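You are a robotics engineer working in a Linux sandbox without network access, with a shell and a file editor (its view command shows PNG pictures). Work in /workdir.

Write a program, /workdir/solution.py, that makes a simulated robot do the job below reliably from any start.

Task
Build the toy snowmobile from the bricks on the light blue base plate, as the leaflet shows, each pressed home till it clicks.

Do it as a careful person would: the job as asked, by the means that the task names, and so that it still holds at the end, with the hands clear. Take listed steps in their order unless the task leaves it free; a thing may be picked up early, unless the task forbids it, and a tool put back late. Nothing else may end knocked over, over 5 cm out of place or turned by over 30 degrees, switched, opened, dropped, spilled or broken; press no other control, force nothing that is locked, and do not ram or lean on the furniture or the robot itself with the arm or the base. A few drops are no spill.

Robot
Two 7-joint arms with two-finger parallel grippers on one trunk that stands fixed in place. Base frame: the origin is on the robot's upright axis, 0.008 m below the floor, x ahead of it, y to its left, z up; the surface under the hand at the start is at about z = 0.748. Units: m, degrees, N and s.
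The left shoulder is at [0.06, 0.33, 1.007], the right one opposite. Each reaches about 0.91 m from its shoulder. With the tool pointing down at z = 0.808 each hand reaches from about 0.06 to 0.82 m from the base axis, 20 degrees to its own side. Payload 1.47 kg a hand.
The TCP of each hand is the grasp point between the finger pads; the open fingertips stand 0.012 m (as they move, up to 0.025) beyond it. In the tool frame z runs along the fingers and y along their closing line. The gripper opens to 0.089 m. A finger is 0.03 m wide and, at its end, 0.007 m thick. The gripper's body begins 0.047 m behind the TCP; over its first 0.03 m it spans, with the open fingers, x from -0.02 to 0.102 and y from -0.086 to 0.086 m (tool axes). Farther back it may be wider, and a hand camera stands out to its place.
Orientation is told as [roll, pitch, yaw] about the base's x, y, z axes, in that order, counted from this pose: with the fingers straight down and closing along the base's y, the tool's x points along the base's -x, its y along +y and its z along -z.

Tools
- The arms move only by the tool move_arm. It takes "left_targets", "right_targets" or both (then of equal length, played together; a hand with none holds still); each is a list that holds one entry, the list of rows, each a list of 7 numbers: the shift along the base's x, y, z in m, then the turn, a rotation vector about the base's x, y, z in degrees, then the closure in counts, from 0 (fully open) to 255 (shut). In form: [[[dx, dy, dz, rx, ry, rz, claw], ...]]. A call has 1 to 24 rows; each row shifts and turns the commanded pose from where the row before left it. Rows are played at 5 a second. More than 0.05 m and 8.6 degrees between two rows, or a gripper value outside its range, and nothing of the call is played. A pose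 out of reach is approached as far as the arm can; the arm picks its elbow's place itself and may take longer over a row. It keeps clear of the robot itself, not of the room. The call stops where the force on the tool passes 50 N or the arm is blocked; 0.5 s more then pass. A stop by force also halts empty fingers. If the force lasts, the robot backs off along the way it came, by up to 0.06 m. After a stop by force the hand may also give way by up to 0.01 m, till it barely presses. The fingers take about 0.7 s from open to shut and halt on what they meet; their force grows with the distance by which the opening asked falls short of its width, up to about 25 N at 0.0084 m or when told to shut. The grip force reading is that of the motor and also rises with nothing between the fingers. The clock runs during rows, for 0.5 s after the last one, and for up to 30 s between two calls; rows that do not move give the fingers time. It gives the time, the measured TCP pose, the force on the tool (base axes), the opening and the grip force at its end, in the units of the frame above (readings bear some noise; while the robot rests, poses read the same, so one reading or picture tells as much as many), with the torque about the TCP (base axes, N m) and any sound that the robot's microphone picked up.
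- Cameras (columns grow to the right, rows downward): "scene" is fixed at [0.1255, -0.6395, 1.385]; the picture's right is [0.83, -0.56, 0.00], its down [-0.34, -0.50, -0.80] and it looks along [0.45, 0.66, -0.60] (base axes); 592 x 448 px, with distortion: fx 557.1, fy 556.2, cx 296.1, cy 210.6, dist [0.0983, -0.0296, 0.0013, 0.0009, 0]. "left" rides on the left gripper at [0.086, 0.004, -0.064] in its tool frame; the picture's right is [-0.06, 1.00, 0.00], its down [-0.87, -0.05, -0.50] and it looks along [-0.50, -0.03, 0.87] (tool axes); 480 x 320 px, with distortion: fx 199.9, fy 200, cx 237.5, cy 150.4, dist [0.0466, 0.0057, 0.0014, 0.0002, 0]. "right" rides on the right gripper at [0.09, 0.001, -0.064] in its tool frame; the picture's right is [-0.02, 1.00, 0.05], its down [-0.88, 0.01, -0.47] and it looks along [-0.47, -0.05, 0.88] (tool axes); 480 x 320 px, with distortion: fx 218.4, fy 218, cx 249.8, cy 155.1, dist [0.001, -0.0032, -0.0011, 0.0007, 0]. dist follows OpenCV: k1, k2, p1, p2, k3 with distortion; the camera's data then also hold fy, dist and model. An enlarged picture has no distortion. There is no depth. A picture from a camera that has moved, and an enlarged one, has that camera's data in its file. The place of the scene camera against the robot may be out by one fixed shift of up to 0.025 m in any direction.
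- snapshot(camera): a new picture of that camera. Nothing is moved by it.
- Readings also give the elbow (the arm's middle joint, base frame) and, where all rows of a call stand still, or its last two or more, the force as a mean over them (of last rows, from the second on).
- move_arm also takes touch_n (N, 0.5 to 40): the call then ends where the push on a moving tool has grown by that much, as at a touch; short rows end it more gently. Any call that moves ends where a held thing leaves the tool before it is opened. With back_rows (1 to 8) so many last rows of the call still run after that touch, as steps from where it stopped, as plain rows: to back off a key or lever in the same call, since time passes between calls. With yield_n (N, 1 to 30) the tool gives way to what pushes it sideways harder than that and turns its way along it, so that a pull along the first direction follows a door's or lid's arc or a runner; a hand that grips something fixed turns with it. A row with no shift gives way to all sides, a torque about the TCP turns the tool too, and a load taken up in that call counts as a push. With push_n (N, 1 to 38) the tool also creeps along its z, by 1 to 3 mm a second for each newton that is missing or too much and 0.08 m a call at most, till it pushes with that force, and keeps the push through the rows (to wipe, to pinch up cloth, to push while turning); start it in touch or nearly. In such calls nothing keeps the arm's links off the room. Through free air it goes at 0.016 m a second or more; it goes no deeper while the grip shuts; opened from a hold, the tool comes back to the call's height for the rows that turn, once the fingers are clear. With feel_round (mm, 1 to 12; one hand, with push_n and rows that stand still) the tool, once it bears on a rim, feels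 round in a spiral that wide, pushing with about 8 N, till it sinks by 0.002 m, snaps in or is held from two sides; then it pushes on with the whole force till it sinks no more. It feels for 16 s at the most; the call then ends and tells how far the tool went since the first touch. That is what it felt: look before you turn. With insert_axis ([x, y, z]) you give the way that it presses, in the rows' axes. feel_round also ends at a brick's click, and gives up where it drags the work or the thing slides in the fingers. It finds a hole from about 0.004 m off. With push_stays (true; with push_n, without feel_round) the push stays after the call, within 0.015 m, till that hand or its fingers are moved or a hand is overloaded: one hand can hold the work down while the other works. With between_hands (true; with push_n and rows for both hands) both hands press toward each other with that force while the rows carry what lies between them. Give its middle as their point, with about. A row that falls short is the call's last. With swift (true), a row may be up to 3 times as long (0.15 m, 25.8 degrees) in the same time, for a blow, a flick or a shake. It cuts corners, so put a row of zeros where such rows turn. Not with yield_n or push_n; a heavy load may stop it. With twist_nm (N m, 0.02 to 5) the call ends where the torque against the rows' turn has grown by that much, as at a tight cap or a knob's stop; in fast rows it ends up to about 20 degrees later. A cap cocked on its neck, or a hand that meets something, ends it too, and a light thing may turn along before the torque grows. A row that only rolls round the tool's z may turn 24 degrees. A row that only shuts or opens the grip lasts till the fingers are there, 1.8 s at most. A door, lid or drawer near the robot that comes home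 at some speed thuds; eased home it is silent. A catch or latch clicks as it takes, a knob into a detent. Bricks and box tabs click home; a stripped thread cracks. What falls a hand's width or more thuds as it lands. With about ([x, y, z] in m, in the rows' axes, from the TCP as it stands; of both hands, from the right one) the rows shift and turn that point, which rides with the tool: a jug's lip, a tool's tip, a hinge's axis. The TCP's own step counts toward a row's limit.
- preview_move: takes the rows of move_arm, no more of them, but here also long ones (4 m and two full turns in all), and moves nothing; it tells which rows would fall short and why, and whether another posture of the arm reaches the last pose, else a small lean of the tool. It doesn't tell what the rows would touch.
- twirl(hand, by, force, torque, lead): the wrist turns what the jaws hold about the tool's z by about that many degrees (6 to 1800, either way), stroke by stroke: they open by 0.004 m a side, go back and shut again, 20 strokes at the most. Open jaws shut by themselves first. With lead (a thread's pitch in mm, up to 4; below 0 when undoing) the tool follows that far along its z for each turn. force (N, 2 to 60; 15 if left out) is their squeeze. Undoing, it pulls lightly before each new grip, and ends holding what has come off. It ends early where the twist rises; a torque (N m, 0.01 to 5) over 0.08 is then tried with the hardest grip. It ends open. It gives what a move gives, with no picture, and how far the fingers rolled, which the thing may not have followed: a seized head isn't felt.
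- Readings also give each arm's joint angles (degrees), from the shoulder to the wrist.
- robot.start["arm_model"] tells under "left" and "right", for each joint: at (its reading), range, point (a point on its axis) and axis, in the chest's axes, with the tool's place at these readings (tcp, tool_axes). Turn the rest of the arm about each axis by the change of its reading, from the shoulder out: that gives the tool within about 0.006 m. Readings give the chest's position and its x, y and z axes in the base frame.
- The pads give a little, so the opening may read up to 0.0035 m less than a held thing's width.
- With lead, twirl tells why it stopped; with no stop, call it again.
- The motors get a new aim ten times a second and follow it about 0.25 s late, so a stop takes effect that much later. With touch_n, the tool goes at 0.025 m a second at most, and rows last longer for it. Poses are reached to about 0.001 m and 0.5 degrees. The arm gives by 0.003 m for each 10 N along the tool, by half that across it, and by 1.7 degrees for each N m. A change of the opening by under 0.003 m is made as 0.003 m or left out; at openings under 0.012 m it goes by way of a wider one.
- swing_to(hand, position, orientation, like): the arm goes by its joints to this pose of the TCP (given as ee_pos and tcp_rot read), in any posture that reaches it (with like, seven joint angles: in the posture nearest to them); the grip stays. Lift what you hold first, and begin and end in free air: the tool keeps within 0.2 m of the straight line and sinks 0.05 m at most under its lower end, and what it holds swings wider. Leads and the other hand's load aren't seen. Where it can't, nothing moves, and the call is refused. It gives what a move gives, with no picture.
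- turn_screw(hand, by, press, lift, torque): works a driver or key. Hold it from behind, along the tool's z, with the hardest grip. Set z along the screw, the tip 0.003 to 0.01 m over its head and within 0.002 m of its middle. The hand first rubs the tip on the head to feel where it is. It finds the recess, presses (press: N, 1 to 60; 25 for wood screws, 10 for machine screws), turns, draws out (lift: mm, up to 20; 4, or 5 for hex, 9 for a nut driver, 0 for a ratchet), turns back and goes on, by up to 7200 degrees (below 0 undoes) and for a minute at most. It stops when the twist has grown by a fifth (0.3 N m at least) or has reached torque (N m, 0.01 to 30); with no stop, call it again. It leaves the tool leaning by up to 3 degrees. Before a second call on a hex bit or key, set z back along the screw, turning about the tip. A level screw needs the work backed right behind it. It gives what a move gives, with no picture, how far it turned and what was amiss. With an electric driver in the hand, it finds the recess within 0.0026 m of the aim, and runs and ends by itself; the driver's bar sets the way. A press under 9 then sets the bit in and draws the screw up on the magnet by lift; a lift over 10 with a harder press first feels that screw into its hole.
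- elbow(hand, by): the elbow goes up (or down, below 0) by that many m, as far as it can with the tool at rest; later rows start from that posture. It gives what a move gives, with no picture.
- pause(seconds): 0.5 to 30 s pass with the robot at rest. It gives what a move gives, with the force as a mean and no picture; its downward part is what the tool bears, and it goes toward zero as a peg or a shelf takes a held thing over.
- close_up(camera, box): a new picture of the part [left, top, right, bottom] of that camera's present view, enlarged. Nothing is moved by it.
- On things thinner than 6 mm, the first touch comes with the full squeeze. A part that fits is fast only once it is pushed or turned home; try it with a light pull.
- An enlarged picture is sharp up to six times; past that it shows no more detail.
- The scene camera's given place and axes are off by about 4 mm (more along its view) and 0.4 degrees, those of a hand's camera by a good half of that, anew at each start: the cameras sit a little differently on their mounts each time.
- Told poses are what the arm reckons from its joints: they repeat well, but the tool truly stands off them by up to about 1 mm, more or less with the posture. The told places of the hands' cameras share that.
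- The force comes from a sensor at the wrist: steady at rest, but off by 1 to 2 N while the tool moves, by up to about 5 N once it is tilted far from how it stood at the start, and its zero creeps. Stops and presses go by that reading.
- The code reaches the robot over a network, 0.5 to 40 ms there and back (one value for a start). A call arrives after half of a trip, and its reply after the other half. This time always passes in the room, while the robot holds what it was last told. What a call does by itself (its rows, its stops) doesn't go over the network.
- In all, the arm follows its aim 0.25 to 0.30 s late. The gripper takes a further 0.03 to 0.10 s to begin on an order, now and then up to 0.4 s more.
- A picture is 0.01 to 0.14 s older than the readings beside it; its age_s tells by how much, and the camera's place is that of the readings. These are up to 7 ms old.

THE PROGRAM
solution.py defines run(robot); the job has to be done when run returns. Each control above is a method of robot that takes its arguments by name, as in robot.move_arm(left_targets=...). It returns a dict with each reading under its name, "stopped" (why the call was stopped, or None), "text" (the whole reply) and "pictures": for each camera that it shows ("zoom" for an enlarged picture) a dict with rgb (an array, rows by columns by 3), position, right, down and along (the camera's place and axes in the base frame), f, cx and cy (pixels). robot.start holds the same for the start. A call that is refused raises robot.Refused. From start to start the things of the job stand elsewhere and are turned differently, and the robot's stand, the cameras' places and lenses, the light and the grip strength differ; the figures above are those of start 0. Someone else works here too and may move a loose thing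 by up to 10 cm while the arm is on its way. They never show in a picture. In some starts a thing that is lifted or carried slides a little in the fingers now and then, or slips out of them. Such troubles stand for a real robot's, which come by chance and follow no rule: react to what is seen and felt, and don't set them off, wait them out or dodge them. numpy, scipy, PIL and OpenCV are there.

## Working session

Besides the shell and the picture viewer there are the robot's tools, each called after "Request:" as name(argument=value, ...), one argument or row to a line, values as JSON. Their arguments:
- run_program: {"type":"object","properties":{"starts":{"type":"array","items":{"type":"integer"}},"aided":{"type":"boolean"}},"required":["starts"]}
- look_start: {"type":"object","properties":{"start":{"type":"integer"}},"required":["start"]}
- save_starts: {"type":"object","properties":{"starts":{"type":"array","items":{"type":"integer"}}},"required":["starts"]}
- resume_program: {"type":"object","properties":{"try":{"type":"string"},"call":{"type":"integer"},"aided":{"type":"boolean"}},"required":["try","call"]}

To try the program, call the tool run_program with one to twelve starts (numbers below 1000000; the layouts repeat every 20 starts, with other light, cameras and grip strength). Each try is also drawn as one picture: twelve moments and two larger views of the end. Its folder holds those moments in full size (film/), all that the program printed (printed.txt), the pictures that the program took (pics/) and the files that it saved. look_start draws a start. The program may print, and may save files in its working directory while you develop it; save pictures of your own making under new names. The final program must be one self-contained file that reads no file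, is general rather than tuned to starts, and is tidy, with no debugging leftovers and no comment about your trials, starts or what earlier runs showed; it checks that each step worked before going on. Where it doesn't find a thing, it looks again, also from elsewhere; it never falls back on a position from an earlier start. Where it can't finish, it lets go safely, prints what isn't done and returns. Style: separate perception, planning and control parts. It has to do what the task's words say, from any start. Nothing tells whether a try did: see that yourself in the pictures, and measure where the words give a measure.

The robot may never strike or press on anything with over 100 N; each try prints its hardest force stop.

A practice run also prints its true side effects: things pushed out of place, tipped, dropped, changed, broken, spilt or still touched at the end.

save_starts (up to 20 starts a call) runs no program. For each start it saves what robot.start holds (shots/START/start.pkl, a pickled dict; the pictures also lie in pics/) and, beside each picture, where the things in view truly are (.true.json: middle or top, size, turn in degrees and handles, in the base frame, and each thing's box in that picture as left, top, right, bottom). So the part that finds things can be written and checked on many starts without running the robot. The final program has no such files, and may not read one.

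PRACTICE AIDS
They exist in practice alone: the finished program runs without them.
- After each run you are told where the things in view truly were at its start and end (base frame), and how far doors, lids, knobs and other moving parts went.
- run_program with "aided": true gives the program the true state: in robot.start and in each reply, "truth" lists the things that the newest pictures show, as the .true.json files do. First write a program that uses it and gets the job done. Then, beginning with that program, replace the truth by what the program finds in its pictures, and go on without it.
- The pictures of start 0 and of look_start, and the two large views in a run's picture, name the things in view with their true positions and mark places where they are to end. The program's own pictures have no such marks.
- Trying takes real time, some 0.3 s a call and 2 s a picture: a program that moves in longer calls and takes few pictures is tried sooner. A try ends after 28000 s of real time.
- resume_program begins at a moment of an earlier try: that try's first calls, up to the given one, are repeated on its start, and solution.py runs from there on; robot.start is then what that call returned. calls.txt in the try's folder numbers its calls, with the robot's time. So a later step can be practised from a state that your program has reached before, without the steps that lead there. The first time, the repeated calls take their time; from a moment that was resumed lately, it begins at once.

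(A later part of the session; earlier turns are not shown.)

```bash
cd /workdir && cat src/g_plan.py
```

```text
# ---------------------------------------------------------------------------------------------------------------
# Planning: what is where, what an arm can reach, and how to take and put a brick
# ---------------------------------------------------------------------------------------------------------------

@dataclass(eq=False)
class Brick:
    kind: Kind
    pose: np.ndarray

    @property
    def hull(self):
        return self.kind.hull.placed(self.pose)

    @property
    def middle(self):
        return carry(self.pose, self.kind.middle)


@dataclass
class World:
    """The table's height and rim, the poses of the base plate and the leaflet, and what is built and what is not."""
    table: float = None
    rim: np.ndarray = None
    plate: np.ndarray = None
    board: np.ndarray = None
    built: list = field(default_factory=list)
    loose: list = field(default_factory=list)
    clutter: list = field(default_factory=list)

    def model(self):
        return [Brick(BASE, self.plate)] + [Brick(place.kind, self.plate @ place.pose) for place in self.built]

    def solids(self, without=None):
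        bricks = [brick.hull for brick in self.model() + self.loose if brick is not without]
        return bricks + self.clutter + [BOARD.placed(self.board).grown(7 * MM)]

    def missing(self):
        """The kinds that are still needed, but of which no loose brick is known."""
        needed = Counter(place.kind for place in LEAFLET if place not in self.built)
        return list(needed - Counter(brick.kind for brick in self.loose))

    def free_spots(self, radius, without=None):
        """Points on the table that have this much room round them."""
        spots = np.array([(x, y, self.table) for x in np.arange(0.3, 0.72, 0.02) for y in np.arange(-0.42, 0.43, 0.02)
                          if cv2.pointPolygonTest(self.rim, (x, y), True) > radius + 0.01])
        return spots[Obstacles(self.solids(without)).gaps(spots + 3 * MM * UP) > radius]


class Obstacles:
    def __init__(self, solids, floor=-np.inf):
        self.solids, self.floor = solids, floor

    def gaps(self, points):
        return np.min([solid.gap(points) for solid in self.solids], axis=0)

    def admit(self, points, margin):
        """Tells whether all points keep over the floor, and this far from the solids."""
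        near = (solid.gap(points[points[:, 2] < solid.corners[:, 2].max() + margin + 0.01]) for solid in self.solids)
        return points[:, 2].min() > self.floor and all(gaps.min(initial=1) > margin for gaps in near)


@dataclass(eq=False)
class Limb:
    """The build of one arm: its side (1 is left), its shoulder, and its camera in the hand's frame."""
    sense: int
    shoulder: np.ndarray
    lens: View
    WRIST_HEIGHT, WRIST_OFFSET, LENGTH, GIRTH = 0.247, 0.076, 0.643, 0.075

    def wrist(self, hand):
        top = carry(hand, self.WRIST_HEIGHT * UP)
        outward = top - self.shoulder
        return top - self.WRIST_OFFSET * unit(outward - (outward @ hand[:3, 2]) * hand[:3, 2])

    def slack(self, hand):
        """By how much the arm could stretch beyond this pose of the hand."""
        return self.LENGTH - np.linalg.norm(self.wrist(hand) - self.shoulder)

    def easy_yaw(self, hand):
        """The hand's yaw at this place when the wrist is midway between its stops."""
        return np.degrees(np.arctan2(*(hand[:3, 3] - self.shoulder)[1::-1])) + 180 * self.sense

    def strain(self, hand):
        """How awkward a pose is: across the robot's middle, near the wrist's stop, or nearly out of reach."""
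        wound = abs(wrap(yaw_of(hand) - self.easy_yaw(hand)))
        return 3 * max(0, -self.sense * hand[1, 3]) + max(0, wound - 165) / 15 + 20 * max(0, 0.025 - self.slack(hand))

    def points(self, opening):
        return hand_points(round(opening, 3), tuple(self.lens.eye.round(3)))

    def fits(self, hand, opening, obstacles, margin=MM):
        return (self.slack(hand) > 0 and self.sense * hand[1, 3] > -0.24
                and self.wrist(hand)[2] > obstacles.floor + self.GIRTH
                and obstacles.admit(carry(hand, self.points(opening)), margin))

    def way(self, start, yaw, goals, stride):
        """Poses along straight lines through the goals; yaw is that at the start, counted past full turns."""
        poses = []
        for goal in goals:
            easy, direct = self.easy_yaw(goal), yaw + wrap(yaw_of(goal) - yaw)
            shift = goal[:3, 3] - start[:3, 3]
            slight = abs(direct - yaw) < 10 and np.linalg.norm(shift[:2]) < 0.05
            last = direct if slight or abs(direct - easy) < 180 else easy + wrap(direct - easy)
            first_lean, last_lean = (twist_of(pose_at(yaw=-yaw_of(pose)) @ pose)[3:] for pose in (start, goal))
            turn = abs(last - yaw) + np.degrees(np.linalg.norm(last_lean - first_lean))
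            count = int(max(np.linalg.norm(shift) / stride, turn / 8)) + 1
            poses += [pose_at(*(start[:3, 3] + part * shift), yaw + part * (last - yaw))
                      @ pose_from_twist(np.r_[0, 0, 0, first_lean + part * (last_lean - first_lean)])
                      for part in np.arange(1, count + 1) / count]
            start, yaw = goal, last
        return poses

    def route(self, start, yaw, goal, points, obstacles):
        """Waypoints that take these points of the hand and its load over everything, and not higher than that."""
        detours = [(lift, pull) for lift in np.arange(0, 0.3, 0.015) for pull in (0, 0.06, 0.14)]
        for lift, pull in sorted(detours, key=lambda detour: detour[0] + 0.3 * detour[1]):
            level = max(start[2, 3], goal[2, 3]) + lift
            first, last = (shifted(pose, (level - pose[2, 3]) * UP) for pose in (start, goal))
            inward = [shifted(pose, pull * unit((self.shoulder - pose[:3, 3]) * [1, 1, 0])) for pose in (first, last)]
            goals = [first, *inward * (pull > 0), last]
            if all(obstacles.admit(carry(pose, points), 12 * MM) for pose in self.way(first, yaw, goals, 0.015)):
                return [*goals, goal]
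        return None

    def viewpoints(self, corners, height, obstacles):
        """Poses of the open hand, at this height over some points, from which its camera has all of them in view."""
        middle = corners.mean(axis=0)
        inward = unit((self.shoulder - middle) * [1, 1, 0])
        for yaw in range(0, 360, 15):
            for pull in np.arange(0, 0.3, 0.02):
                hand = pose_at(*(middle + pull * inward + height * UP), yaw)
                if (self.slack(hand) > 0.01 and self.lens.frames(self.lens.project(carry(inverse(hand), corners))).all()
                        and self.fits(hand, WIDEST, obstacles, 15 * MM)):
                    yield hand
                    break


@dataclass
class Grasp:
    """A brick's pose in the hand, its width between the pads, and how wide they open to go round it."""
    hold: np.ndarray
    width: float
    opening: float
    shallow: bool
    cost: float

    @property
    def square(self):
        """Tells whether the brick is held upright and by its middle, as it has to be for pressing it on."""
        return tilt_of(self.hold) < 5 and abs(self.hold[0, 3]) < 11 * MM


@dataclass
class Move:
    """An arm takes a brick in this grasp and brings it to a goal, which is its seat or else a spot on the table."""
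    limb: Limb
    brick: Brick
    grasp: Grasp
    goal: np.ndarray
    final: bool


def grasps_of(brick, leans):
    """All ways to pinch two opposite sides of a brick, with the hand leaning along them; the surest first."""
    kind, up, grasps = brick.kind, brick.pose[2, :3], []
    for axis, way in product(range(3), (1, -1)):
        across, width = way * np.eye(3)[axis], np.ptp(kind.hull.corners[:, axis])
        if abs(across @ up) > 0.55 or width > WIDEST - 10 * MM:
            continue
        along = unit(np.cross(across, up))
        centre = np.where(np.arange(3) == axis, kind.hull.corners[:, axis].min() + width / 2, kind.middle)
        frame = pose_from(np.c_[along, across, np.cross(along, across)], centre)
        body, hull = (carry(inverse(frame), solid.corners) for solid in (kind.solid, kind.hull))
        by_lip = kind.sloped and axis == 0
        shallow = np.ptp(body[:, 2]) < 12 * MM or (by_lip and up[2] > 0.9)
        lowest = max(hull[:, 2].min() + (1.7 if shallow else 3.5) * MM, body[:, 2].max() - 26 * MM)
        heights = np.arange(lowest, max(body[:, 2].max() - 7 * MM, lowest + MM), 4.5 * MM)
        slides = [slide for slide in MM * np.array([0, -8, 8, -20, 20, -36, 36])
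                  if abs(slide) < np.ptp(body[:, 0]) / 2 - 3 * MM]
        for lean, slide, height, room in product(leans, slides, heights, (8 * MM, 3.5 * MM)):
            corner = np.sign(lean) * FINGER_WIDTH / 2
            hand = frame @ pose_at(slide + 0.3 * corner, 0, height) @ leaning(lean) @ pose_at(-corner, 0, tip_depth(width))
            cost = (abs(lean) / 15 + abs(slide) / (10 * MM) + (height - lowest) / (6 * MM) + 0.7 * (room < 5 * MM)
                    + 1.2 * (width > kind.size[1] + MM) + 2 * by_lip + 2 * (axis == 2))
            grasps.append(Grasp(inverse(hand), width, width + 2 * room, shallow, cost))
    return sorted(grasps, key=lambda grasp: grasp.cost)


class Planner:
    RELEASE = 8 * MM

    def __init__(self, world, limbs):
        self.world, self.limbs = world, limbs

    def obstacles(self, without=None):
        return Obstacles(self.world.solids(without), self.world.table)

    def takes(self, brick, leans, wanted=lambda grasp: True):
        """The arms and grasps with which a brick can be taken where it lies, the best first."""
        obstacles = self.obstacles(brick)
        options = [(limb, grasp, brick.pose @ inverse(grasp.hold))
                   for grasp in grasps_of(brick, leans) if wanted(grasp) for limb in self.limbs]
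        options.sort(key=lambda option: option[1].cost + option[0].strain(option[2]))
        return ((limb, grasp) for limb, grasp, hand in options if limb.fits(hand, grasp.opening, obstacles))

    def seatings(self, limb, grasp, place, obstacles):
        """The poses, alike by the brick's symmetry, in which an arm can set it on its studs in this grasp."""
        seats = [self.world.plate @ place.pose @ pose_at(yaw=turn) for turn in range(0, 360, place.kind.period)]
        return [seat for seat in seats if limb.fits(shifted(seat @ inverse(grasp.hold), STUD_HEIGHT * UP),
                                                    grasp.width + self.RELEASE, obstacles, 0.5 * MM)]

    def straight_home(self, brick, place):
        """The best move that takes a brick to its seat without setting it down in between."""
        obstacles, options = self.obstacles(brick), []
        for limb, grasp in self.takes(brick, [0], lambda grasp: grasp.square):
            start = brick.pose @ inverse(grasp.hold)
            if options and grasp.cost + limb.strain(start) > min(cost for cost, _ in options):
                break
            for seat in self.seatings(limb, grasp, place, obstacles):
                end = seat @ inverse(grasp.hold)
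                turn = abs(wrap(yaw_of(end) - limb.easy_yaw(end)) - wrap(yaw_of(start) - limb.easy_yaw(start)))
                crosswise = abs(end[:3, 1] @ (self.world.plate @ place.pose)[:3, 0])
                options.append((grasp.cost + limb.strain(start) + limb.strain(end) + turn / 900 + 0.3 * crosswise,
                                Move(limb, brick, grasp, seat, True)))
        return min(options, key=lambda option: option[0])[1] if options else None

    def lay_down(self, limb, brick, grasp, turn, useful=lambda pose: True):
        """A move that lays a brick, turned like this but for its yaw, on a free spot where it is of use."""
        obstacles, rest = self.obstacles(brick), brick.kind.resting(turn)
        start = brick.pose @ inverse(grasp.hold)
        spots = self.world.free_spots(brick.kind.size[0] / 2 + 35 * MM, brick)
        goals = [pose_at(*spot, yaw) @ rest for spot in spots for yaw in range(0, 360, 30)]

        def cost(goal):
            hand = goal @ inverse(grasp.hold)
            way = np.linalg.norm(goal[:3, 3] - brick.middle) + np.linalg.norm(goal[:3, 3] - self.world.plate[:3, 3])
            turning = abs(wrap(yaw_of(hand) - limb.easy_yaw(hand)) - wrap(yaw_of(start) - limb.easy_yaw(start)))
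            return 4 * way + 2 * limb.strain(hand) + turning / 900

        for goal in sorted(goals, key=cost)[:1500]:
            if limb.fits(goal @ inverse(grasp.hold), grasp.width + 2 * self.RELEASE, obstacles, 12 * MM) and useful(goal):
                return Move(limb, brick, grasp, goal, False)
        return None

    def relay(self, brick, place):
        """A move to a spot from which the brick can go straight home."""
        def useful(pose):
            laid = Brick(brick.kind, pose)
            later = Planner(replace(self.world, loose=[laid if b is brick else b for b in self.world.loose]), placers)
            if all(limb.slack(pose_at(*pose[:3, 3])) < 0.03 for limb in placers):
                return False
            move = later.straight_home(laid, place)
            return move is not None and move.grasp.cost + move.limb.strain(pose @ inverse(move.grasp.hold)) < 0.5

        placers = [limb for limb in self.limbs if self.can_seat(limb, place)]
        upright = pose_at(yaw=yaw_of(brick.pose))[:3, :3]
        moves = (self.lay_down(limb, brick, grasp, upright, useful)
                 for limb, grasp in islice(self.takes(brick, [0, -12, 12, -22, 22, -32, 32, 45]), 4))
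        return next(filter(None, moves), None)

    def can_seat(self, limb, place, spare=0.0):
        """Tells whether an arm gets to a seat with this much to spare, both in reach and beside the leaflet."""
        board = Obstacles([BOARD.placed(self.world.board).grown(7 * MM + spare)])
        hands = [self.world.plate @ place.pose @ pose_at(z=0.03, yaw=turn) for turn in (0, 180)]
        return any(limb.slack(shifted(hand, 0.03 * UP)) > spare and limb.fits(hand, 40 * MM, board) for hand in hands)
```

```bash
cd /workdir && cat src/m_control.py src/n_look.py
```

```text
# ---------------------------------------------------------------------------------------------------------------
# Control: one arm with its gripper and its camera
# ---------------------------------------------------------------------------------------------------------------

class Trouble(Exception):
    """A step did not work out."""


def camera_pose(shot):
    left, _, right = np.linalg.svd(np.c_[shot["right"], shot["down"], shot["along"]])
    return pose_from(left @ right, shot["position"])


class Arm:
    """Keeps the commanded pose (aim), its yaw counted past full turns, and the newest readings of one arm."""
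    JOINT_STIFFNESS = np.array([1140, 1140, 760, 760, 760, 610, 610])
    WRIST_GIVE = 0.33 * MM

    def __init__(self, robot, side):
        self.robot, self.side, self.reading = robot, side, robot.start
        self.aim, self.claw, self.clicked = self.pose, 0, False
        shot = robot.start["pictures"][side]
        self.mount, self.correction = inverse(self.pose) @ camera_pose(shot), np.eye(4)
        self.limb = Limb(1 if side == "left" else -1,
                         np.add(robot.start["chest position"], robot.start["arm_model"][side]["point"][0]),
                         View(shot["rgb"], self.mount, shot["f"], np.array([shot["cx"], shot["cy"]])))
        about = self.limb.easy_yaw(self.aim) + self.limb.sense * self.joints[-1]
        self.yaw = about + wrap(yaw_of(self.aim) - about)

    @property
    def pose(self):
        turn = Rotation.from_euler("xyz", self.reading[f"{self.side}_tcp_rot"], degrees=True)
        return pose_from(turn.as_matrix(), self.reading[f"{self.side}_ee_pos"])

    @property
    def joints(self):
        return self.reading[f"{self.side}_joint angles"]

    @property
    def opening(self):
        return self.reading[f"{self.side}_grip_width"]

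    def play(self, poses, **options):
        """Plays poses as rows, in the tenths of a millimetre that the robot keeps; tells whether all of them ran."""
        rows, aims = [], [self.aim]
        for pose in poses:
            shift = np.round(pose[:3, 3] - aims[-1][:3, 3], 4)
            turn = np.round(np.degrees(twist_of(pose @ inverse(aims[-1]))[3:]), 1)
            rows.append([*map(float, shift), *map(float, turn), self.claw])
            aims.append(nudged(aims[-1], np.r_[shift, np.radians(turn)]))
        yaws = np.unwrap([self.yaw, *map(yaw_of, aims[1:])], period=360)
        self.reading = self.robot.move_arm(**{f"{self.side}_targets": [rows]}, **options)
        self.clicked |= "click" in str(self.reading.get("heard"))
        stopped, here, reached = self.reading["stopped"], self.pose, len(poses)
        if stopped:
            reached = np.argmin([np.dot(apart(aim, here), (1, MM)) for aim in aims])
        self.aim = aims[reached]
        if stopped and "row's line" in stopped:
            line = unit(aims[-1][:3, 3] - aims[0][:3, 3])
            self.aim = shifted(self.aim, line * (line @ (here - self.aim)[:3, 3]))
        elif stopped:
            self.aim = here
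        self.yaw = yaws[reached] + wrap(yaw_of(self.aim) - yaws[reached])
        return not stopped

    def settle(self):
        """Takes the pose that the arm got to as the commanded one."""
        self.yaw += wrap(yaw_of(self.pose) - self.yaw)
        self.aim = self.pose

    def go(self, *goals, opening=None, stride=0.035, rest=2, **options):
        """Moves along straight lines through the goals and comes to rest; tells whether nothing stopped it."""
        if opening is not None:
            self.claw = int(np.clip(round(255 * (1 - opening / WIDEST)), 0, 255))
        poses = self.limb.way(self.aim, self.yaw, goals, stride)
        poses += poses[-1:] * rest
        return all(self.play(poses[first:first + 24], **options) for first in range(0, len(poses), 24))

    def feel(self, goal, force=2.5, stride=MM):
        """Moves slowly along a straight line; tells whether it ended at a touch."""
        return not self.go(goal, stride=stride, rest=0, touch_n=force)

    def grip(self, opening):
        for _ in range(3):
            if self.go(self.aim, opening=opening, rest=0):
                return

    def rise(self, height):
        goal = shifted(self.aim, height * UP)
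        return any(self.go(goal, stride=0.015) for _ in range(3))

    def give(self):
        """The shift and turn by which the hand yields to one newton from below, in its present posture."""
        model, link, joints = self.robot.start["arm_model"][self.side], np.eye(4), []
        for axis, point, start, now in zip(model["axis"], model["point"], model["at"], self.joints):
            joints.append((link[:3, :3] @ axis, carry(link, point)))
            turn = pose_from_twist(np.r_[point, np.radians(now - start) * np.array(axis)])
            link = link @ turn @ pose_at(*-np.array(point))
        tool = carry(link, model["tcp"])
        jacobian = np.array([np.r_[np.cross(axis, tool - point), axis] for axis, point in joints]).T
        return jacobian @ (jacobian[2] / self.JOINT_STIFFNESS) + np.r_[UP * self.WRIST_GIVE, 0, 0, 0]

    def press(self, forces):
        """From a touch, pushes straight down with growing force till one step past a click, and eases off again.

        The aim is set against the way the arm yields, so that the hand does not drag the work sideways.
        Gives whether it clicked, and how far the hand sank.
        """
        touch, level, give = self.aim, self.pose[2, 3], self.give()
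        self.clicked, sunk = False, 0.0
        for force in forces:
            last = self.clicked
            if not self.go(nudged(shifted(touch, -sunk * last * UP), -force * give), stride=2 * MM, rest=0):
                break
            sunk = level - self.pose[2, 3]
            if last or sunk > (5 if self.clicked else 2.5) * MM:
                break
        self.go(shifted(touch, -sunk * UP), stride=5 * MM, rest=0)
        return self.clicked, sunk

    def picture(self, box=None):
        """An undistorted picture of a box of the camera's view, or of all of it."""
        box = (0, 0, *self.limb.lens.rgb.shape[1::-1]) if box is None else box
        shot = self.robot.close_up(camera=self.side, box=[int(round(value)) for value in box])["pictures"]["zoom"]
        hand = camera_pose(shot) @ inverse(self.mount)
        return View(np.ascontiguousarray(shot["rgb"]), hand @ self.correction @ self.mount, shot["f"],
                    np.array([shot["cx"], shot["cy"]]), [solid.placed(hand) for solid in finger_solids(self.opening)])

    def hand_in(self, view):
        """The hand's pose when it took this picture."""
        return view.camera @ inverse(self.correction @ self.mount)

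    def look_at(self, points, margin=8 * MM):
        """A picture that is enlarged to show these points and a margin round them."""
        lens, local = self.limb.lens, carry(inverse(self.pose @ self.correction), points)
        size = np.array(lens.rgb.shape[1::-1], float)
        pixels = lens.project(local).clip(0, size)
        extent = np.ptp(pixels, axis=0) + 2 * margin * lens.pixels_per_metre(local.mean(axis=0))
        half = size / 2 * np.clip((extent / size).max(), 1 / 6, 1)
        middle = np.clip((pixels.min(axis=0) + pixels.max(axis=0)) / 2, half, size - half)
        return self.picture([*(middle - half), *(middle + half)])


# ---------------------------------------------------------------------------------------------------------------
# Control: moving the two arms about, and looking
# ---------------------------------------------------------------------------------------------------------------

class Crew:
    """Both arms; one works while the other waits at its own side."""
    PARK = (0.3, 0.45, 1.02)

    def __init__(self, robot, world):
        self.world, self.arms = world, [Arm(robot, side) for side in ("left", "right")]

    def arm_of(self, limb):
        return next(arm for arm in self.arms if arm.limb is limb)

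    def park(self, arm):
        goal = pose_at(self.PARK[0], self.PARK[1] * arm.limb.sense, self.PARK[2])
        if apart(arm.aim, goal)[0] > 0.01:
            wound = np.clip(arm.yaw - arm.limb.easy_yaw(arm.aim), -150, 150)
            self.move(arm, goal @ pose_at(yaw=arm.limb.easy_yaw(goal) + wound))

    def travel(self, arm, goal, opening=None, load=None):
        """Brings a hand to a pose in free air, after the other one has made room."""
        for other in self.arms:
            if other is not arm:
                self.park(other)
        self.move(arm, goal, opening, load)

    def move(self, arm, goal, opening=None, load=None):
        """Moves a hand over everything to a pose; load are points of what it holds, in its own frame."""
        points = arm.limb.points(max(arm.opening, opening or 0))
        points = np.vstack([points, arm.limb.points(min(arm.opening, opening or 1))] + ([] if load is None else [load]))
        for _ in range(2):
            goals = [goal]
            if self.world.board is not None:
                obstacles = Obstacles(self.world.solids(), self.world.table + 5 * MM)
                goals = arm.limb.route(arm.aim, arm.yaw, goal, points, obstacles)
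            if goals is None:
                raise Trouble(f"there is no free way for the {arm.side} hand")
            if not arm.go(*goals, opening=opening):
                raise Trouble(arm.reading["stopped"])
            distance, angle = apart(arm.pose, goal)
            if distance < 2.5 * MM and angle < 1.5:
                return
            arm.settle()
        raise Trouble(f"the {arm.side} hand fell short of its goal")


class Lookout:
    """Points the hands' cameras and keeps the world up to date."""
    ROUGH_TABLE = 0.745
    STATIONS = [(0.38, 0.24), (0.6, 0.18), (0.5, 0.38), (0.68, 0.3), (0.3, 0.16)]
    STATION_HEIGHT = 1.07

    def __init__(self, crew, world):
        self.crew, self.world = crew, world

    def stations(self, count=None):
        """Brings the hands to one high place after another; gives each arm with its wide picture."""
        for x, y in self.STATIONS[:count]:
            for arm in sorted(self.crew.arms, key=lambda arm: arm.limb.sense * arm.aim[1, 3]):
                goal = pose_at(x, arm.limb.sense * y, self.STATION_HEIGHT)
                yaw = arm.limb.sense * max(0, arm.limb.sense * arm.limb.easy_yaw(goal) - 168)
                self.crew.move(arm, goal @ pose_at(yaw=yaw), WIDEST)
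                yield arm, arm.picture()

    def get_bearings(self):
        """Finds the base plate and by it the table's height, then the leaflet, and calibrates both cameras."""
        world, views, sights = self.world, [], {arm: [] for arm in self.crew.arms}
        for arm, view in self.stations():
            views.append(view)
            if self.find_plate(arm, Overview(view, world.table or self.ROUGH_TABLE), FREE, sights[arm]):
                world.table = world.plate[2, 3]
            if len(views) >= 4 and world.plate is not None:
                overviews = [Overview(view, world.table) for view in views]
                board = find_board(overviews)
                if board.support > 0.2:
                    break
        else:
            raise Trouble("the base plate or the leaflet is not to be seen")
        world.board = board.pose
        world.rim = cv2.convexHull(np.vstack([overview.rim for overview in overviews]).astype(np.float32))
        for arm in self.crew.arms:
            self.calibrate(arm, sights[arm])

    def find_plate(self, arm, overview, leeway=LEVEL, sights=None):
        """Looks for the base plate all over a wide picture; tells whether it is there."""
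        view = overview.view
        for guess in overview.plate_guesses():
            heights = overview.height + MM * np.arange(-20, 16, 5) if leeway is FREE else [overview.height]
            guesses = [pose_at(*view.on_level(view.project(guess[:3, 3]), height), yaw_of(guess) + flip + turn)
                       for height in heights for flip in (0, 180)[:1 + bool(self.world.built)] for turn in (-3, -1.5, 0, 1.5, 3)]
            if self.measure_plate(arm, guesses, view.blockers, leeway, sights):
                return True
        return False

    def measure_plate(self, arm, guesses=None, blockers=(), leeway=LEVEL, sights=None):
        """Finds the base plate with what is built on it, by default near its last pose; tells whether it is there."""
        world = self.world
        guesses = guesses or [world.plate @ pose_at(yaw=turn) for turn in (-4.5, -3, -1.5, 0, 1.5, 3, 4.5)]
        shape = model_shape(tuple(world.built))
        view = arm.look_at(carry(guesses[len(guesses) // 2], np.vstack([solid.corners for solid in shape.solids])))
        view.blockers += blockers
        fit = locate(shape, view, guesses, 20 * MM, leeway)
        if fit.support < 0.5 or fit.outline < 0.45 or fit.count < 250:
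            return False
        if sights is not None:
            sights.append((arm.hand_in(view), inverse(view.camera) @ fit.pose))
        yaw = yaw_of(fit.pose)
        if world.plate is not None and not world.built:
            yaw = yaw_of(world.plate) + wrap(yaw - yaw_of(world.plate), 180)
        world.plate = pose_at(*fit.pose[:3, 3], yaw)
        return True

    def calibrate(self, arm, sights):
        """Looks at the base plate from several sides, and so finds how the camera truly sits on the hand."""
        limb, world = arm.limb, self.world
        hands = sorted(limb.viewpoints(carry(world.plate, BASE.solid.corners), 0.11, Obstacles(world.solids())),
                       key=lambda hand: limb.sense * wrap(yaw_of(hand) - limb.easy_yaw(hand)))
        if len(hands) < 4:
            raise Trouble(f"the {arm.side} camera cannot get a view of the base plate")
        for part in (0.06, 0.33, 0.6, 0.86):
            self.crew.travel(arm, hands[int(part * len(hands))], WIDEST)
            if not self.measure_plate(arm, leeway=FREE, sights=sights):
                raise Trouble("the base plate is not where it was")
        arm.correction, world.plate, misfit = fit_camera(sights, arm.mount, world.plate, world.table)
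        if misfit > 4 * MM:
            raise Trouble("the base plate moved while it was measured")

    def look_round(self, tumbled):
        """Goes from station to station till all bricks that are still needed are known."""
        world = self.world
        world.clutter = []
        for count, (arm, view) in enumerate(self.stations()):
            overview = Overview(view, world.table)
            self.study(arm, overview, tumbled, 50 if count < 4 else 62)
            if not world.missing():
                return

    def study(self, arm, overview, tumbled, steepest):
        """Takes a close look at each spot of a wide picture that nothing known accounts for."""
        world, passed = self.world, []
        while True:
            spots = [(middle, radius) for middle, radius in overview.spots(world.solids())
                     if radius < 0.11 and unit(overview.view.eye - middle)[2] > np.cos(np.radians(steepest))
                     and all(np.linalg.norm(middle - other) > 6 * MM for other in passed)]
            if not spots or not world.missing():
                return
            middle, radius = spots[0]
            passed.append(middle)
            view = arm.look_at(middle + radius * np.array([[1, 0, 0], [-1, 0, 0], [0, 1, 0], [0, -1, 0]]))
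            found = recognise(view, middle, radius, world.missing(), [world.table], overview.wood_tint, tumbled)
            if found:
                world.loose.append(Brick(found[0], found[1].pose))
```

```bash
cd /workdir && cat dev/trace.py dev/mk.sh dev/pr.sh dev/v.py dev/worlds.py dev/t_plan.py dev/mont.py; tail -30 solution.py
```

```text
import time as _time
np.set_printoptions(suppress=True,linewidth=200,precision=4)
def fmt(p):
    return f"{np.round(p[:3,3]*1000,2)} {np.round(Rotation.from_matrix(p[:3,:3]).as_euler('xyz',degrees=True),2)}"
_play=Arm.play
def _tplay(self,poses,**o):
    ok=_play(self,poses,**o); r=self.reading; k=self.side
    extra=[l[:260] for l in r['text'].split('\n') if not l.startswith(('t:','left_','right_','chest','left joints','right joints','stops so far')) and 'as much as was asked' not in l]
    d=self.pose[:3,3]-self.aim[:3,3]
    print(f"  [{self.robot._n-1}] {k[0]} {np.round(self.pose[:3,3]*1000,1)} {r[k+'_tcp_rot']} d{np.round(d*1000,1)} F{r[k+'_contact_force']} w{self.opening*1000:.1f} {o or ''} {'' if ok else 'STOP'} {extra or ''}".replace(', ',','))
    return ok
Arm.play=_tplay
def truth(r,name,k=0):
    t=[t for t in r['truth'] if t['name']==name][k]
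    return pose_at(*t['centre'][:2],t['foot_top_z'][0],t['yaw'])
NAMES={BASE:'light blue base plate',SKI:'black one-by-four building plate',GREY_PLATE:'grey two-by-four building plate',TRACK:'black two-by-four brick',GREY_BRICK:'grey two-by-four brick',LONG_DECK:'red two-by-six building plate',SHORT_DECK:'red two-by-two building plate',SEAT:'black two-by-three brick',ENGINE:'red two-by-two brick',HOOD:'red two-by-three sloped brick',SCREEN:'white two-by-two sloped brick',RIDER:'green two-by-two brick',HELMET:'yellow two-by-two brick'}

import builtins as _b
_log=open('log.txt','w')
def print(*a): _b.print(*a,file=_log,flush=True)
import pickle as _pk
_t0=_time.time()
def _wrapf(name,show):
    f=globals()[name]
    def g(*a,**k):
        t=_time.process_time(); r=f(*a,**k); show(r,_time.process_time()-t,*a,**k); return r
    globals()[name]=g
def _ff(f): return f"{fmt(f.pose)} s{f.support:.2f} o{f.outline:.2f} n{f.count}"
_n=[0]
def _dump(tag,view,**k):
    _n[0]+=1
    _pk.dump(dict(png=cv2.imencode('.png',view.rgb)[1],camera=view.camera,focal=view.focal,centre=view.centre,blockers=[(b.normals,b.offsets,b.corners) for b in view.blockers],**k),open(f'{tag}{_n[0]:03d}.pkl','wb')); return _n[0]
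def _srec(r,t,view,middle,radius,kinds,levels,wood,tumbled):
    n=_dump('rec',view,middle=middle,radius=radius,kinds=[k.name for k in kinds],levels=levels,wood=wood,tumbled=tumbled)
    print(f'rec#{n}',np.round(middle[:2]*1000),round(radius*1000),r and (r[0].name,_ff(r[1])),f'{t:.1f}s')
_wrapf('recognise',_srec)
_wrapf('locate',lambda r,t,shape,view,guesses,*a,**k: print('locate',len(shape.solids),_ff(r),f'{t:.1f}s'))
_wrapf('find_board',lambda r,t,*a: print('board',_ff(r),f'{t:.1f}s'))
def _scam(r,t,sights,mount,*a):
    print('camera',fmt(r[0]),'plate',fmt(r[1]),round(r[2]*1000,2))
    for h,s in sights: print('    ',fmt(h),'miss',fmt(inverse(r[1])@h@r[0]@mount@s))
_wrapf('fit_camera',_scam)
#!/bin/bash
# builds a development solution.py: sources + named dev files + stdin
cd /workdir; cat src/[a-y]_*.py "$@" - > solution.py; python3 -m py_compile solution.py
#!/bin/bash
cut -c1-${2:-330} $(ls -d /workdir/runs/${1}*|tail -1)/log.txt
import glob,json,os,sys
sys.path.insert(0,'/workdir/dev')
from mont import mont
_src=''.join(open(f).read() for f in sorted(glob.glob('/workdir/src/[a-y]_*.py')))
for a,b in json.loads(os.environ.get('SUB','[]')):
    assert a in _src,a
    _src=_src.replace(a,b)
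open('/tmp/_all.py','w').write(_src)
exec(compile(_src,'/tmp/_all.py','exec'))
def load(f):
    c=json.load(open(f[:-4]+'.json')); rgb=cv2.imread(f)[...,::-1].copy()
    R=np.c_[c['right'],c['down'],c['along']]; u,_,vt=np.linalg.svd(R)
    if 'dist' in c:
        K=np.array([[c['f'],0,c['cx']],[0,c['fy'],c['cy']],[0,0,1]]); K2=K.copy(); K2[1,1]=c['f']
        rgb=cv2.undistort(rgb,K,np.array(c['dist']),None,K2)
    return View(rgb,pose_from(u@vt,c['position']),c['f'],np.array([c['cx'],c['cy']]))
def draw(view,items,s=2,r=1):
    im=cv2.resize(view.rgb[...,::-1],None,fx=s,fy=s,interpolation=cv2.INTER_CUBIC)
    for k,(shape,pose) in enumerate(items):
        e=shape.seen(view,pose)
        if not len(e): continue
        for p in (view.project(carry(pose,e.points))+0.5)*s-0.5:
            cv2.circle(im,(int(round(p[0])),int(round(p[1]))),r,[(0,255,0),(255,0,255),(0,255,255)][k%3],-1)
    return im
def fmt(p):
    return f"{np.round(p[:3,3]*1000,2)} {np.round(Rotation.from_matrix(p[:3,:3]).as_euler('xyz',degrees=True),2)}"
np.set_printoptions(suppress=True,linewidth=200,precision=4)
import pickle,types,time
exec([l for l in open('/workdir/dev/trace.py') if l.startswith('NAMES')][0]); KINDS={v:k for k,v in NAMES.items()}
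def truths(i):
    T={}
    for f in glob.glob(f'/workdir/shots/{i%20}/pics/*.true.json'):
        d=json.load(open(f))
        for t in (d if isinstance(d,list) else d['things']): T[(t['name'],tuple(t['centre']))]=t
    return [Brick(KINDS[t['name']],pose_at(*t['centre'][:2],t['foot_top_z'][0],t['yaw'])) for t in T.values() if t['name'] in KINDS]
def world_of(i):
    s=pickle.load(open(f'/workdir/shots/{i}/start.pkl','rb')); B=truths(i); base=[b for b in B if b.kind==BASE][0]
    arms=[Arm(types.SimpleNamespace(start=s),k) for k in ('left','right')]; ovs=[]
    for a in arms:
        v=load(f'/workdir/shots/{i}/pics/000_{a.side}.png'); v.blockers=[x.placed(a.pose) for x in finger_solids(WIDEST)]
        ovs.append(Overview(v,base.pose[2,3]))
    rim=cv2.convexHull(np.vstack([o.rim for o in ovs]).astype(np.float32))
    return World(base.pose[2,3],rim,base.pose,find_board(ovs).pose,[],[b for b in B if b is not base]),[a.limb for a in arms]
exec(open('/workdir/dev/v.py').read()); exec(open('/workdir/dev/worlds.py').read())
for i in range(20):
    w,limbs=world_of(i); P=Planner(w,limbs); sp=[]
    for t in (0,1):
        w.plate=w.plate@pose_at(yaw=180)
        sp.append(max([s for s in range(-40,41,2) if all(any(P.can_seat(l,p,s*MM) for l in limbs) for p in LEAFLET)],default=-99))
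    if sp[0]>sp[1]: w.plate=w.plate@pose_at(yaw=180)
    out=[]; t0=time.time()
    for p in LEAFLET:
        b=[b for b in w.loose if b.kind==p.kind]
        if b:
            b=b[0]; m=P.straight_home(b,p) or P.relay(b,p)
            out.append('NONE:'+p.kind.name if m is None else 'RL'[m.limb.sense>0]+('' if m.final else '>')+(f'{m.grasp.cost:.1f}' if m.grasp.cost else '')); w.loose.remove(b)
        w.built.append(p)
    print(i,sp,' '.join(out),round(time.time()-t0,1))
import sys,cv2,numpy as np,os
def mont(ims,cols=3,out='/workdir/pics/a.png',scale=1,labels=None):
    ims=[cv2.resize(i,None,fx=scale,fy=scale,interpolation=cv2.INTER_AREA if scale<1 else cv2.INTER_CUBIC) if scale!=1 else i.copy() for i in ims]
    h=max(i.shape[0] for i in ims); w=max(i.shape[1] for i in ims)
    cols=min(cols,len(ims))
    W=np.zeros((h*((len(ims)+cols-1)//cols),w*cols,3),np.uint8)
    for j,i in enumerate(ims):
        if labels:
            cv2.putText(i,labels[j],(3,14),0,0.45,(0,0,0),3); cv2.putText(i,labels[j],(3,14),0,0.45,(0,255,255),1)
        W[(j//cols)*h:(j//cols)*h+i.shape[0],(j%cols)*w:(j%cols)*w+i.shape[1]]=i
    cv2.imwrite(out,W)
if __name__=='__main__':
    cols=int(sys.argv[1]); sc=float(sys.argv[2]); fs=sys.argv[3:]
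    mont([cv2.imread(f) for f in fs],cols,scale=sc,labels=[f.replace('runs/','').replace('pics/','')[:-4] for f in fs])

import builtins as _b
_log=open('log.txt','w')
def print(*a): _b.print(*a,file=_log,flush=True)
import pickle as _pk
_t0=_time.time()
def _wrapf(name,show):
    f=globals()[name]
    def g(*a,**k):
        t=_time.process_time(); r=f(*a,**k); show(r,_time.process_time()-t,*a,**k); return r
    globals()[name]=g
def _ff(f): return f"{fmt(f.pose)} s{f.support:.2f} o{f.outline:.2f} n{f.count}"
_n=[0]
def _dump(tag,view,**k):
    _n[0]+=1
    _pk.dump(dict(png=cv2.imencode('.png',view.rgb)[1],camera=view.camera,focal=view.focal,centre=view.centre,blockers=[(b.normals,b.offsets,b.corners) for b in view.blockers],**k),open(f'{tag}{_n[0]:03d}.pkl','wb')); return _n[0]
def _srec(r,t,view,middle,radius,kinds,levels,wood,tumbled):
    n=_dump('rec',view,middle=middle,radius=radius,kinds=[k.name for k in kinds],levels=levels,wood=wood,tumbled=tumbled)
    print(f'rec#{n}',np.round(middle[:2]*1000),round(radius*1000),r and (r[0].name,_ff(r[1])),f'{t:.1f}s')
_wrapf('recognise',_srec)
_wrapf('locate',lambda r,t,shape,view,guesses,*a,**k: print('locate',len(shape.solids),_ff(r),f'{t:.1f}s'))
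_wrapf('find_board',lambda r,t,*a: print('board',_ff(r),f'{t:.1f}s'))
def _scam(r,t,sights,mount,*a):
    print('camera',fmt(r[0]),'plate',fmt(r[1]),round(r[2]*1000,2))
    for h,s in sights: print('    ',fmt(h),'miss',fmt(inverse(r[1])@h@r[0]@mount@s))
_wrapf('fit_camera',_scam)
def run(robot):
    w=World(); c=Crew(robot,w); L=Lookout(c,w)
    L.get_bearings(); print('time',_time.time()-_t0)
    L.look_round(False); print('missing',[k.name for k in w.missing()],_time.time()-_t0)
```

View /workdir/start0/pics/000_scene.png

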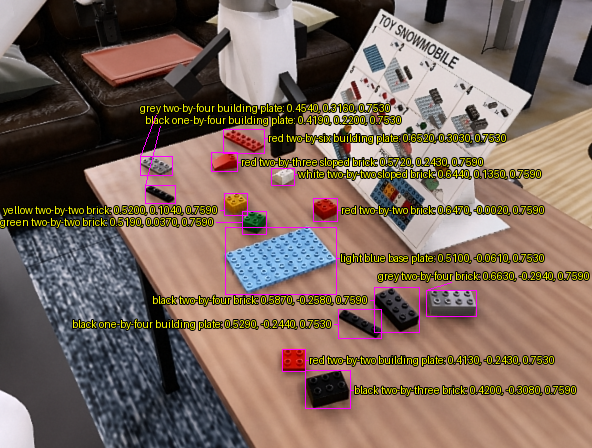

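```bash
cd /workdir && ls pics runs/013_start26 runs/011_start20 runs/002_start1 runs/002_start1/pics; cat dev/exp_common.py | head -80; dev/pr.sh 013_start38 260 | tail -12
```

```text
pics:
a.png
leaf.png
scenes0.png
scenes12.png
scenes18.png
scenes6.png

runs/002_start1:
calls.txt
film
film.png
pics
printed.txt
solution.py

runs/002_start1/pics:
000_left.json
000_left.png
000_right.json
000_right.png
000_scene.json
000_scene.png
001_zoom.json
001_zoom.png
002_zoom.json
002_zoom.png
003_zoom.json
003_zoom.png
004_zoom.json
004_zoom.png
005_zoom.json
005_zoom.png
006_zoom.json
006_zoom.png
007_zoom.json
007_zoom.png
008_zoom.json
008_zoom.png
009_zoom.json
009_zoom.png

runs/011_start20:
calls.txt
film
film.png
log.txt
pics
printed.txt
solution.py

runs/013_start26:
calls.txt
film
film.png
log.txt
pics
printed.txt
rec001.pkl
rec002.pkl
rec003.pkl
rec004.pkl
rec005.pkl
rec006.pkl
rec007.pkl
rec008.pkl
rec009.pkl
rec010.pkl
rec011.pkl
rec012.pkl
rec013.pkl
rec014.pkl
rec015.pkl
solution.py

class X:
    def __init__(s,robot,side='right'):
        s.robot=robot; s.arms={k:Arm(robot,k) for k in ('left','right')}; s.a=s.arms[side]; s.base=truth(robot.start,NAMES[BASE]); s.T=s.base[2,3]; s.built=[(BASE,np.eye(4))]; s.first=True
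    def see_base(s,block=()):
        a=s.a
        v=a.look_at(carry(s.base,BASE.solid.corners)); v.blockers+=list(block)
        sh=Shape(s.built)
        s.base=pose_at(*s.base[:3,3],yaw_of(s.base)); g=search_shape(sh,v,s.base,7*MM,range(-4,5))[0]
        f=fit_shape(sh,[v],g.pose,2*MM,np.array([.05,.05,.01,.02,.02,1])); s.base=f.pose
        print('base',fmt(f.pose),round(f.support,2)); return v
    def see_held(s):
        a=s.a; g=a.pose@s.held
        v=a.look_at(carry(g,s.kind.solid.corners))
        g=search_shape(shape_of(s.kind),v,g,6*MM,[0])[0].pose
        f=fit_shape(shape_of(s.kind),[v],g,3*MM,FREE); s.held=inverse(v.hand)@f.pose
        print('held',fmt(s.held),round(f.support,2)); return f.pose
    def pick(s,kind,k,gz,side=None):
        if side: s.a=s.arms[side]
        a=s.a; s.kind=kind; b=truth(s.robot.start,NAMES[kind],k); w=kind.size[1]; s.w=w
        print('=====',kind.name)
        yaw=(yaw_of(b)-10)%180-170 if a.side=='right' else (yaw_of(b)+10)%180-10
        g=pose_at(*b[:2,3],s.T+tip_depth(w)+gz,yaw)
        a.go(shifted(g,UP*0.08),g,opening=w+0.018,rest=1); a.grip(0)
        s.held=pose_at(0,0,s.T-a.pose[2,3])
        a.go(shifted(g,UP*0.07)); s.see_held()
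    def align(s,place,off=(0,0,0),hover=7*MM):
        a=s.a; s.place=place
        def goal(h):
            t=s.base@place.pose
            if abs(wrap(yaw_of(t)-a.sense*80))>90: t=t@pose_at(yaw=180)
            s.target=t
            return shifted(t@pose_at(off[0]*MM,off[1]*MM,0,off[2])@inverse(s.held),UP*h)
        a.go(shifted(goal(0),UP*(a.aim[2,3]-goal(0)[2,3]+0.02)),goal(0.025))
        p=s.see_held(); s.see_base([s.kind.solid.placed(p)])
        a.go(goal(hover),stride=0.005,rest=1); s.seat=goal(0)
        s.rel()
        a.go(goal(-0.001),stride=0.001,touch_n=2); s.rel()
    def rel(s):
        print('   rel',fmt(inverse(s.target)@s.a.pose@s.held))
    def check(s):
        a=s.a
        s.see_base([s.kind.solid.placed(s.base@s.place.pose)])
        t=s.base@s.place.pose
        v=a.look_at(carry(t,s.kind.solid.corners))
        fs=[fit_shape(shape_of(s.kind),[v],search_shape(shape_of(s.kind),v,shifted(t,UP*h),5*MM,[-4,0,4])[0].pose,2*MM,FREE) for h in (0,4*MM)]
        f=max(fs,key=lambda f:f.support)
        print('CHECK',fmt(inverse(t)@f.pose),round(f.support,2))
    def release(s):
        a=s.a
        a.grip(s.w+0.012); a.go(shifted(a.aim,UP*0.04)); s.check()

    def press(s,forces=(5,10,15,20,25,30,35,40)):
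        a=s.a; start=a.aim; g=a.give(); a.sounds=[]
        for F in forces:
            goal=pose_from(pose_from_twist(-F*g)[:3,:3]@start[:3,:3],start[:3,3]-F*g[:3])
            a.go(goal,stride=0.002)
            if a.sounds: break
        s.start=start; print('PRESS',F,a.force,a.sounds)
        return bool(a.sounds)
    def relax(s):
        a=s.a; a.go(pose_from(s.start[:3,:3],a.pose[:3,3]),stride=0.005)
  [1] r [ 379.5 -239.8 1069.6] [0.0,-0.1,0.0] d[-0.5  0.2 -0.4] F[0.0,0.0,0.1] w88.8   
  [3] l [ 355.8  420.5 1046. ] [-0.3,0.2,168.1] d[ 0.1 -0.5 -0.1] F[0.0,0.0,-0.3] w88.8   
  [4] l [ 380.2  239.8 1070. ] [0.2,0.0,0.3] d[ 0.2 -0.2 -0. ] F[-0.4,-0.2,0.2] w88.8   
locate 1 [688.68  45.69 738.23] [ -0.18   0.23 177.74] s0.75 o0.66 n1445 0.4s
  [7] l [ 599.9  179.6 1069.3] [-0.2,0.0,-0.2] d[-0.1 -0.4 -0.7] F[-0.3,0.3,0.1] w88.8   
locate 1 [687.82  44.29 738.06] [ -0.32   0.17 177.74] s0.73 o0.64 n1962 0.5s
  [10] r [ 599.9 -180.  1069.7] [0.0,-0.1,0.0] d[-0.1  0.  -0.3] F[0.2,0.0,-0.3] w88.8   
locate 1 [687.43  39.84 740.17] [  0.23  -0.17 177.24] s0.79 o0.76 n1947 0.5s
board [864.   -76.   740.17] [ 0.  0. 13.] s0.58 o0.00 n0 0.9s
  [13] r [ 299.9 -450.  1019.8] [-0.1,0.1,-56.4] d[-0.1  0.  -0.2] F[0.2,0.2,0.0] w88.8   
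  [14] l [ 658.7   85.4 1069.3] [-0.1,0.0,0.0] d[-28.7  45.6 215.9] F[0.0,0.1,0.1] w88.8   ['left hand out of reach,approached as far as the arm can: row 5 (row 5: the arm is stretched; short by 0.021 m and 0.0 degrees)']
  [15] l [ 658.5   84.9 1068.4] [0.0,0.0,0.0] d[-28.9  45.1 215. ] F[0.2,0.2,0.1] w88.8   ['left hand out of reach,approached as far as the arm can: row 2 (row 2: the arm is stretched; short by 0.026 m and 0.0 degrees)']
```

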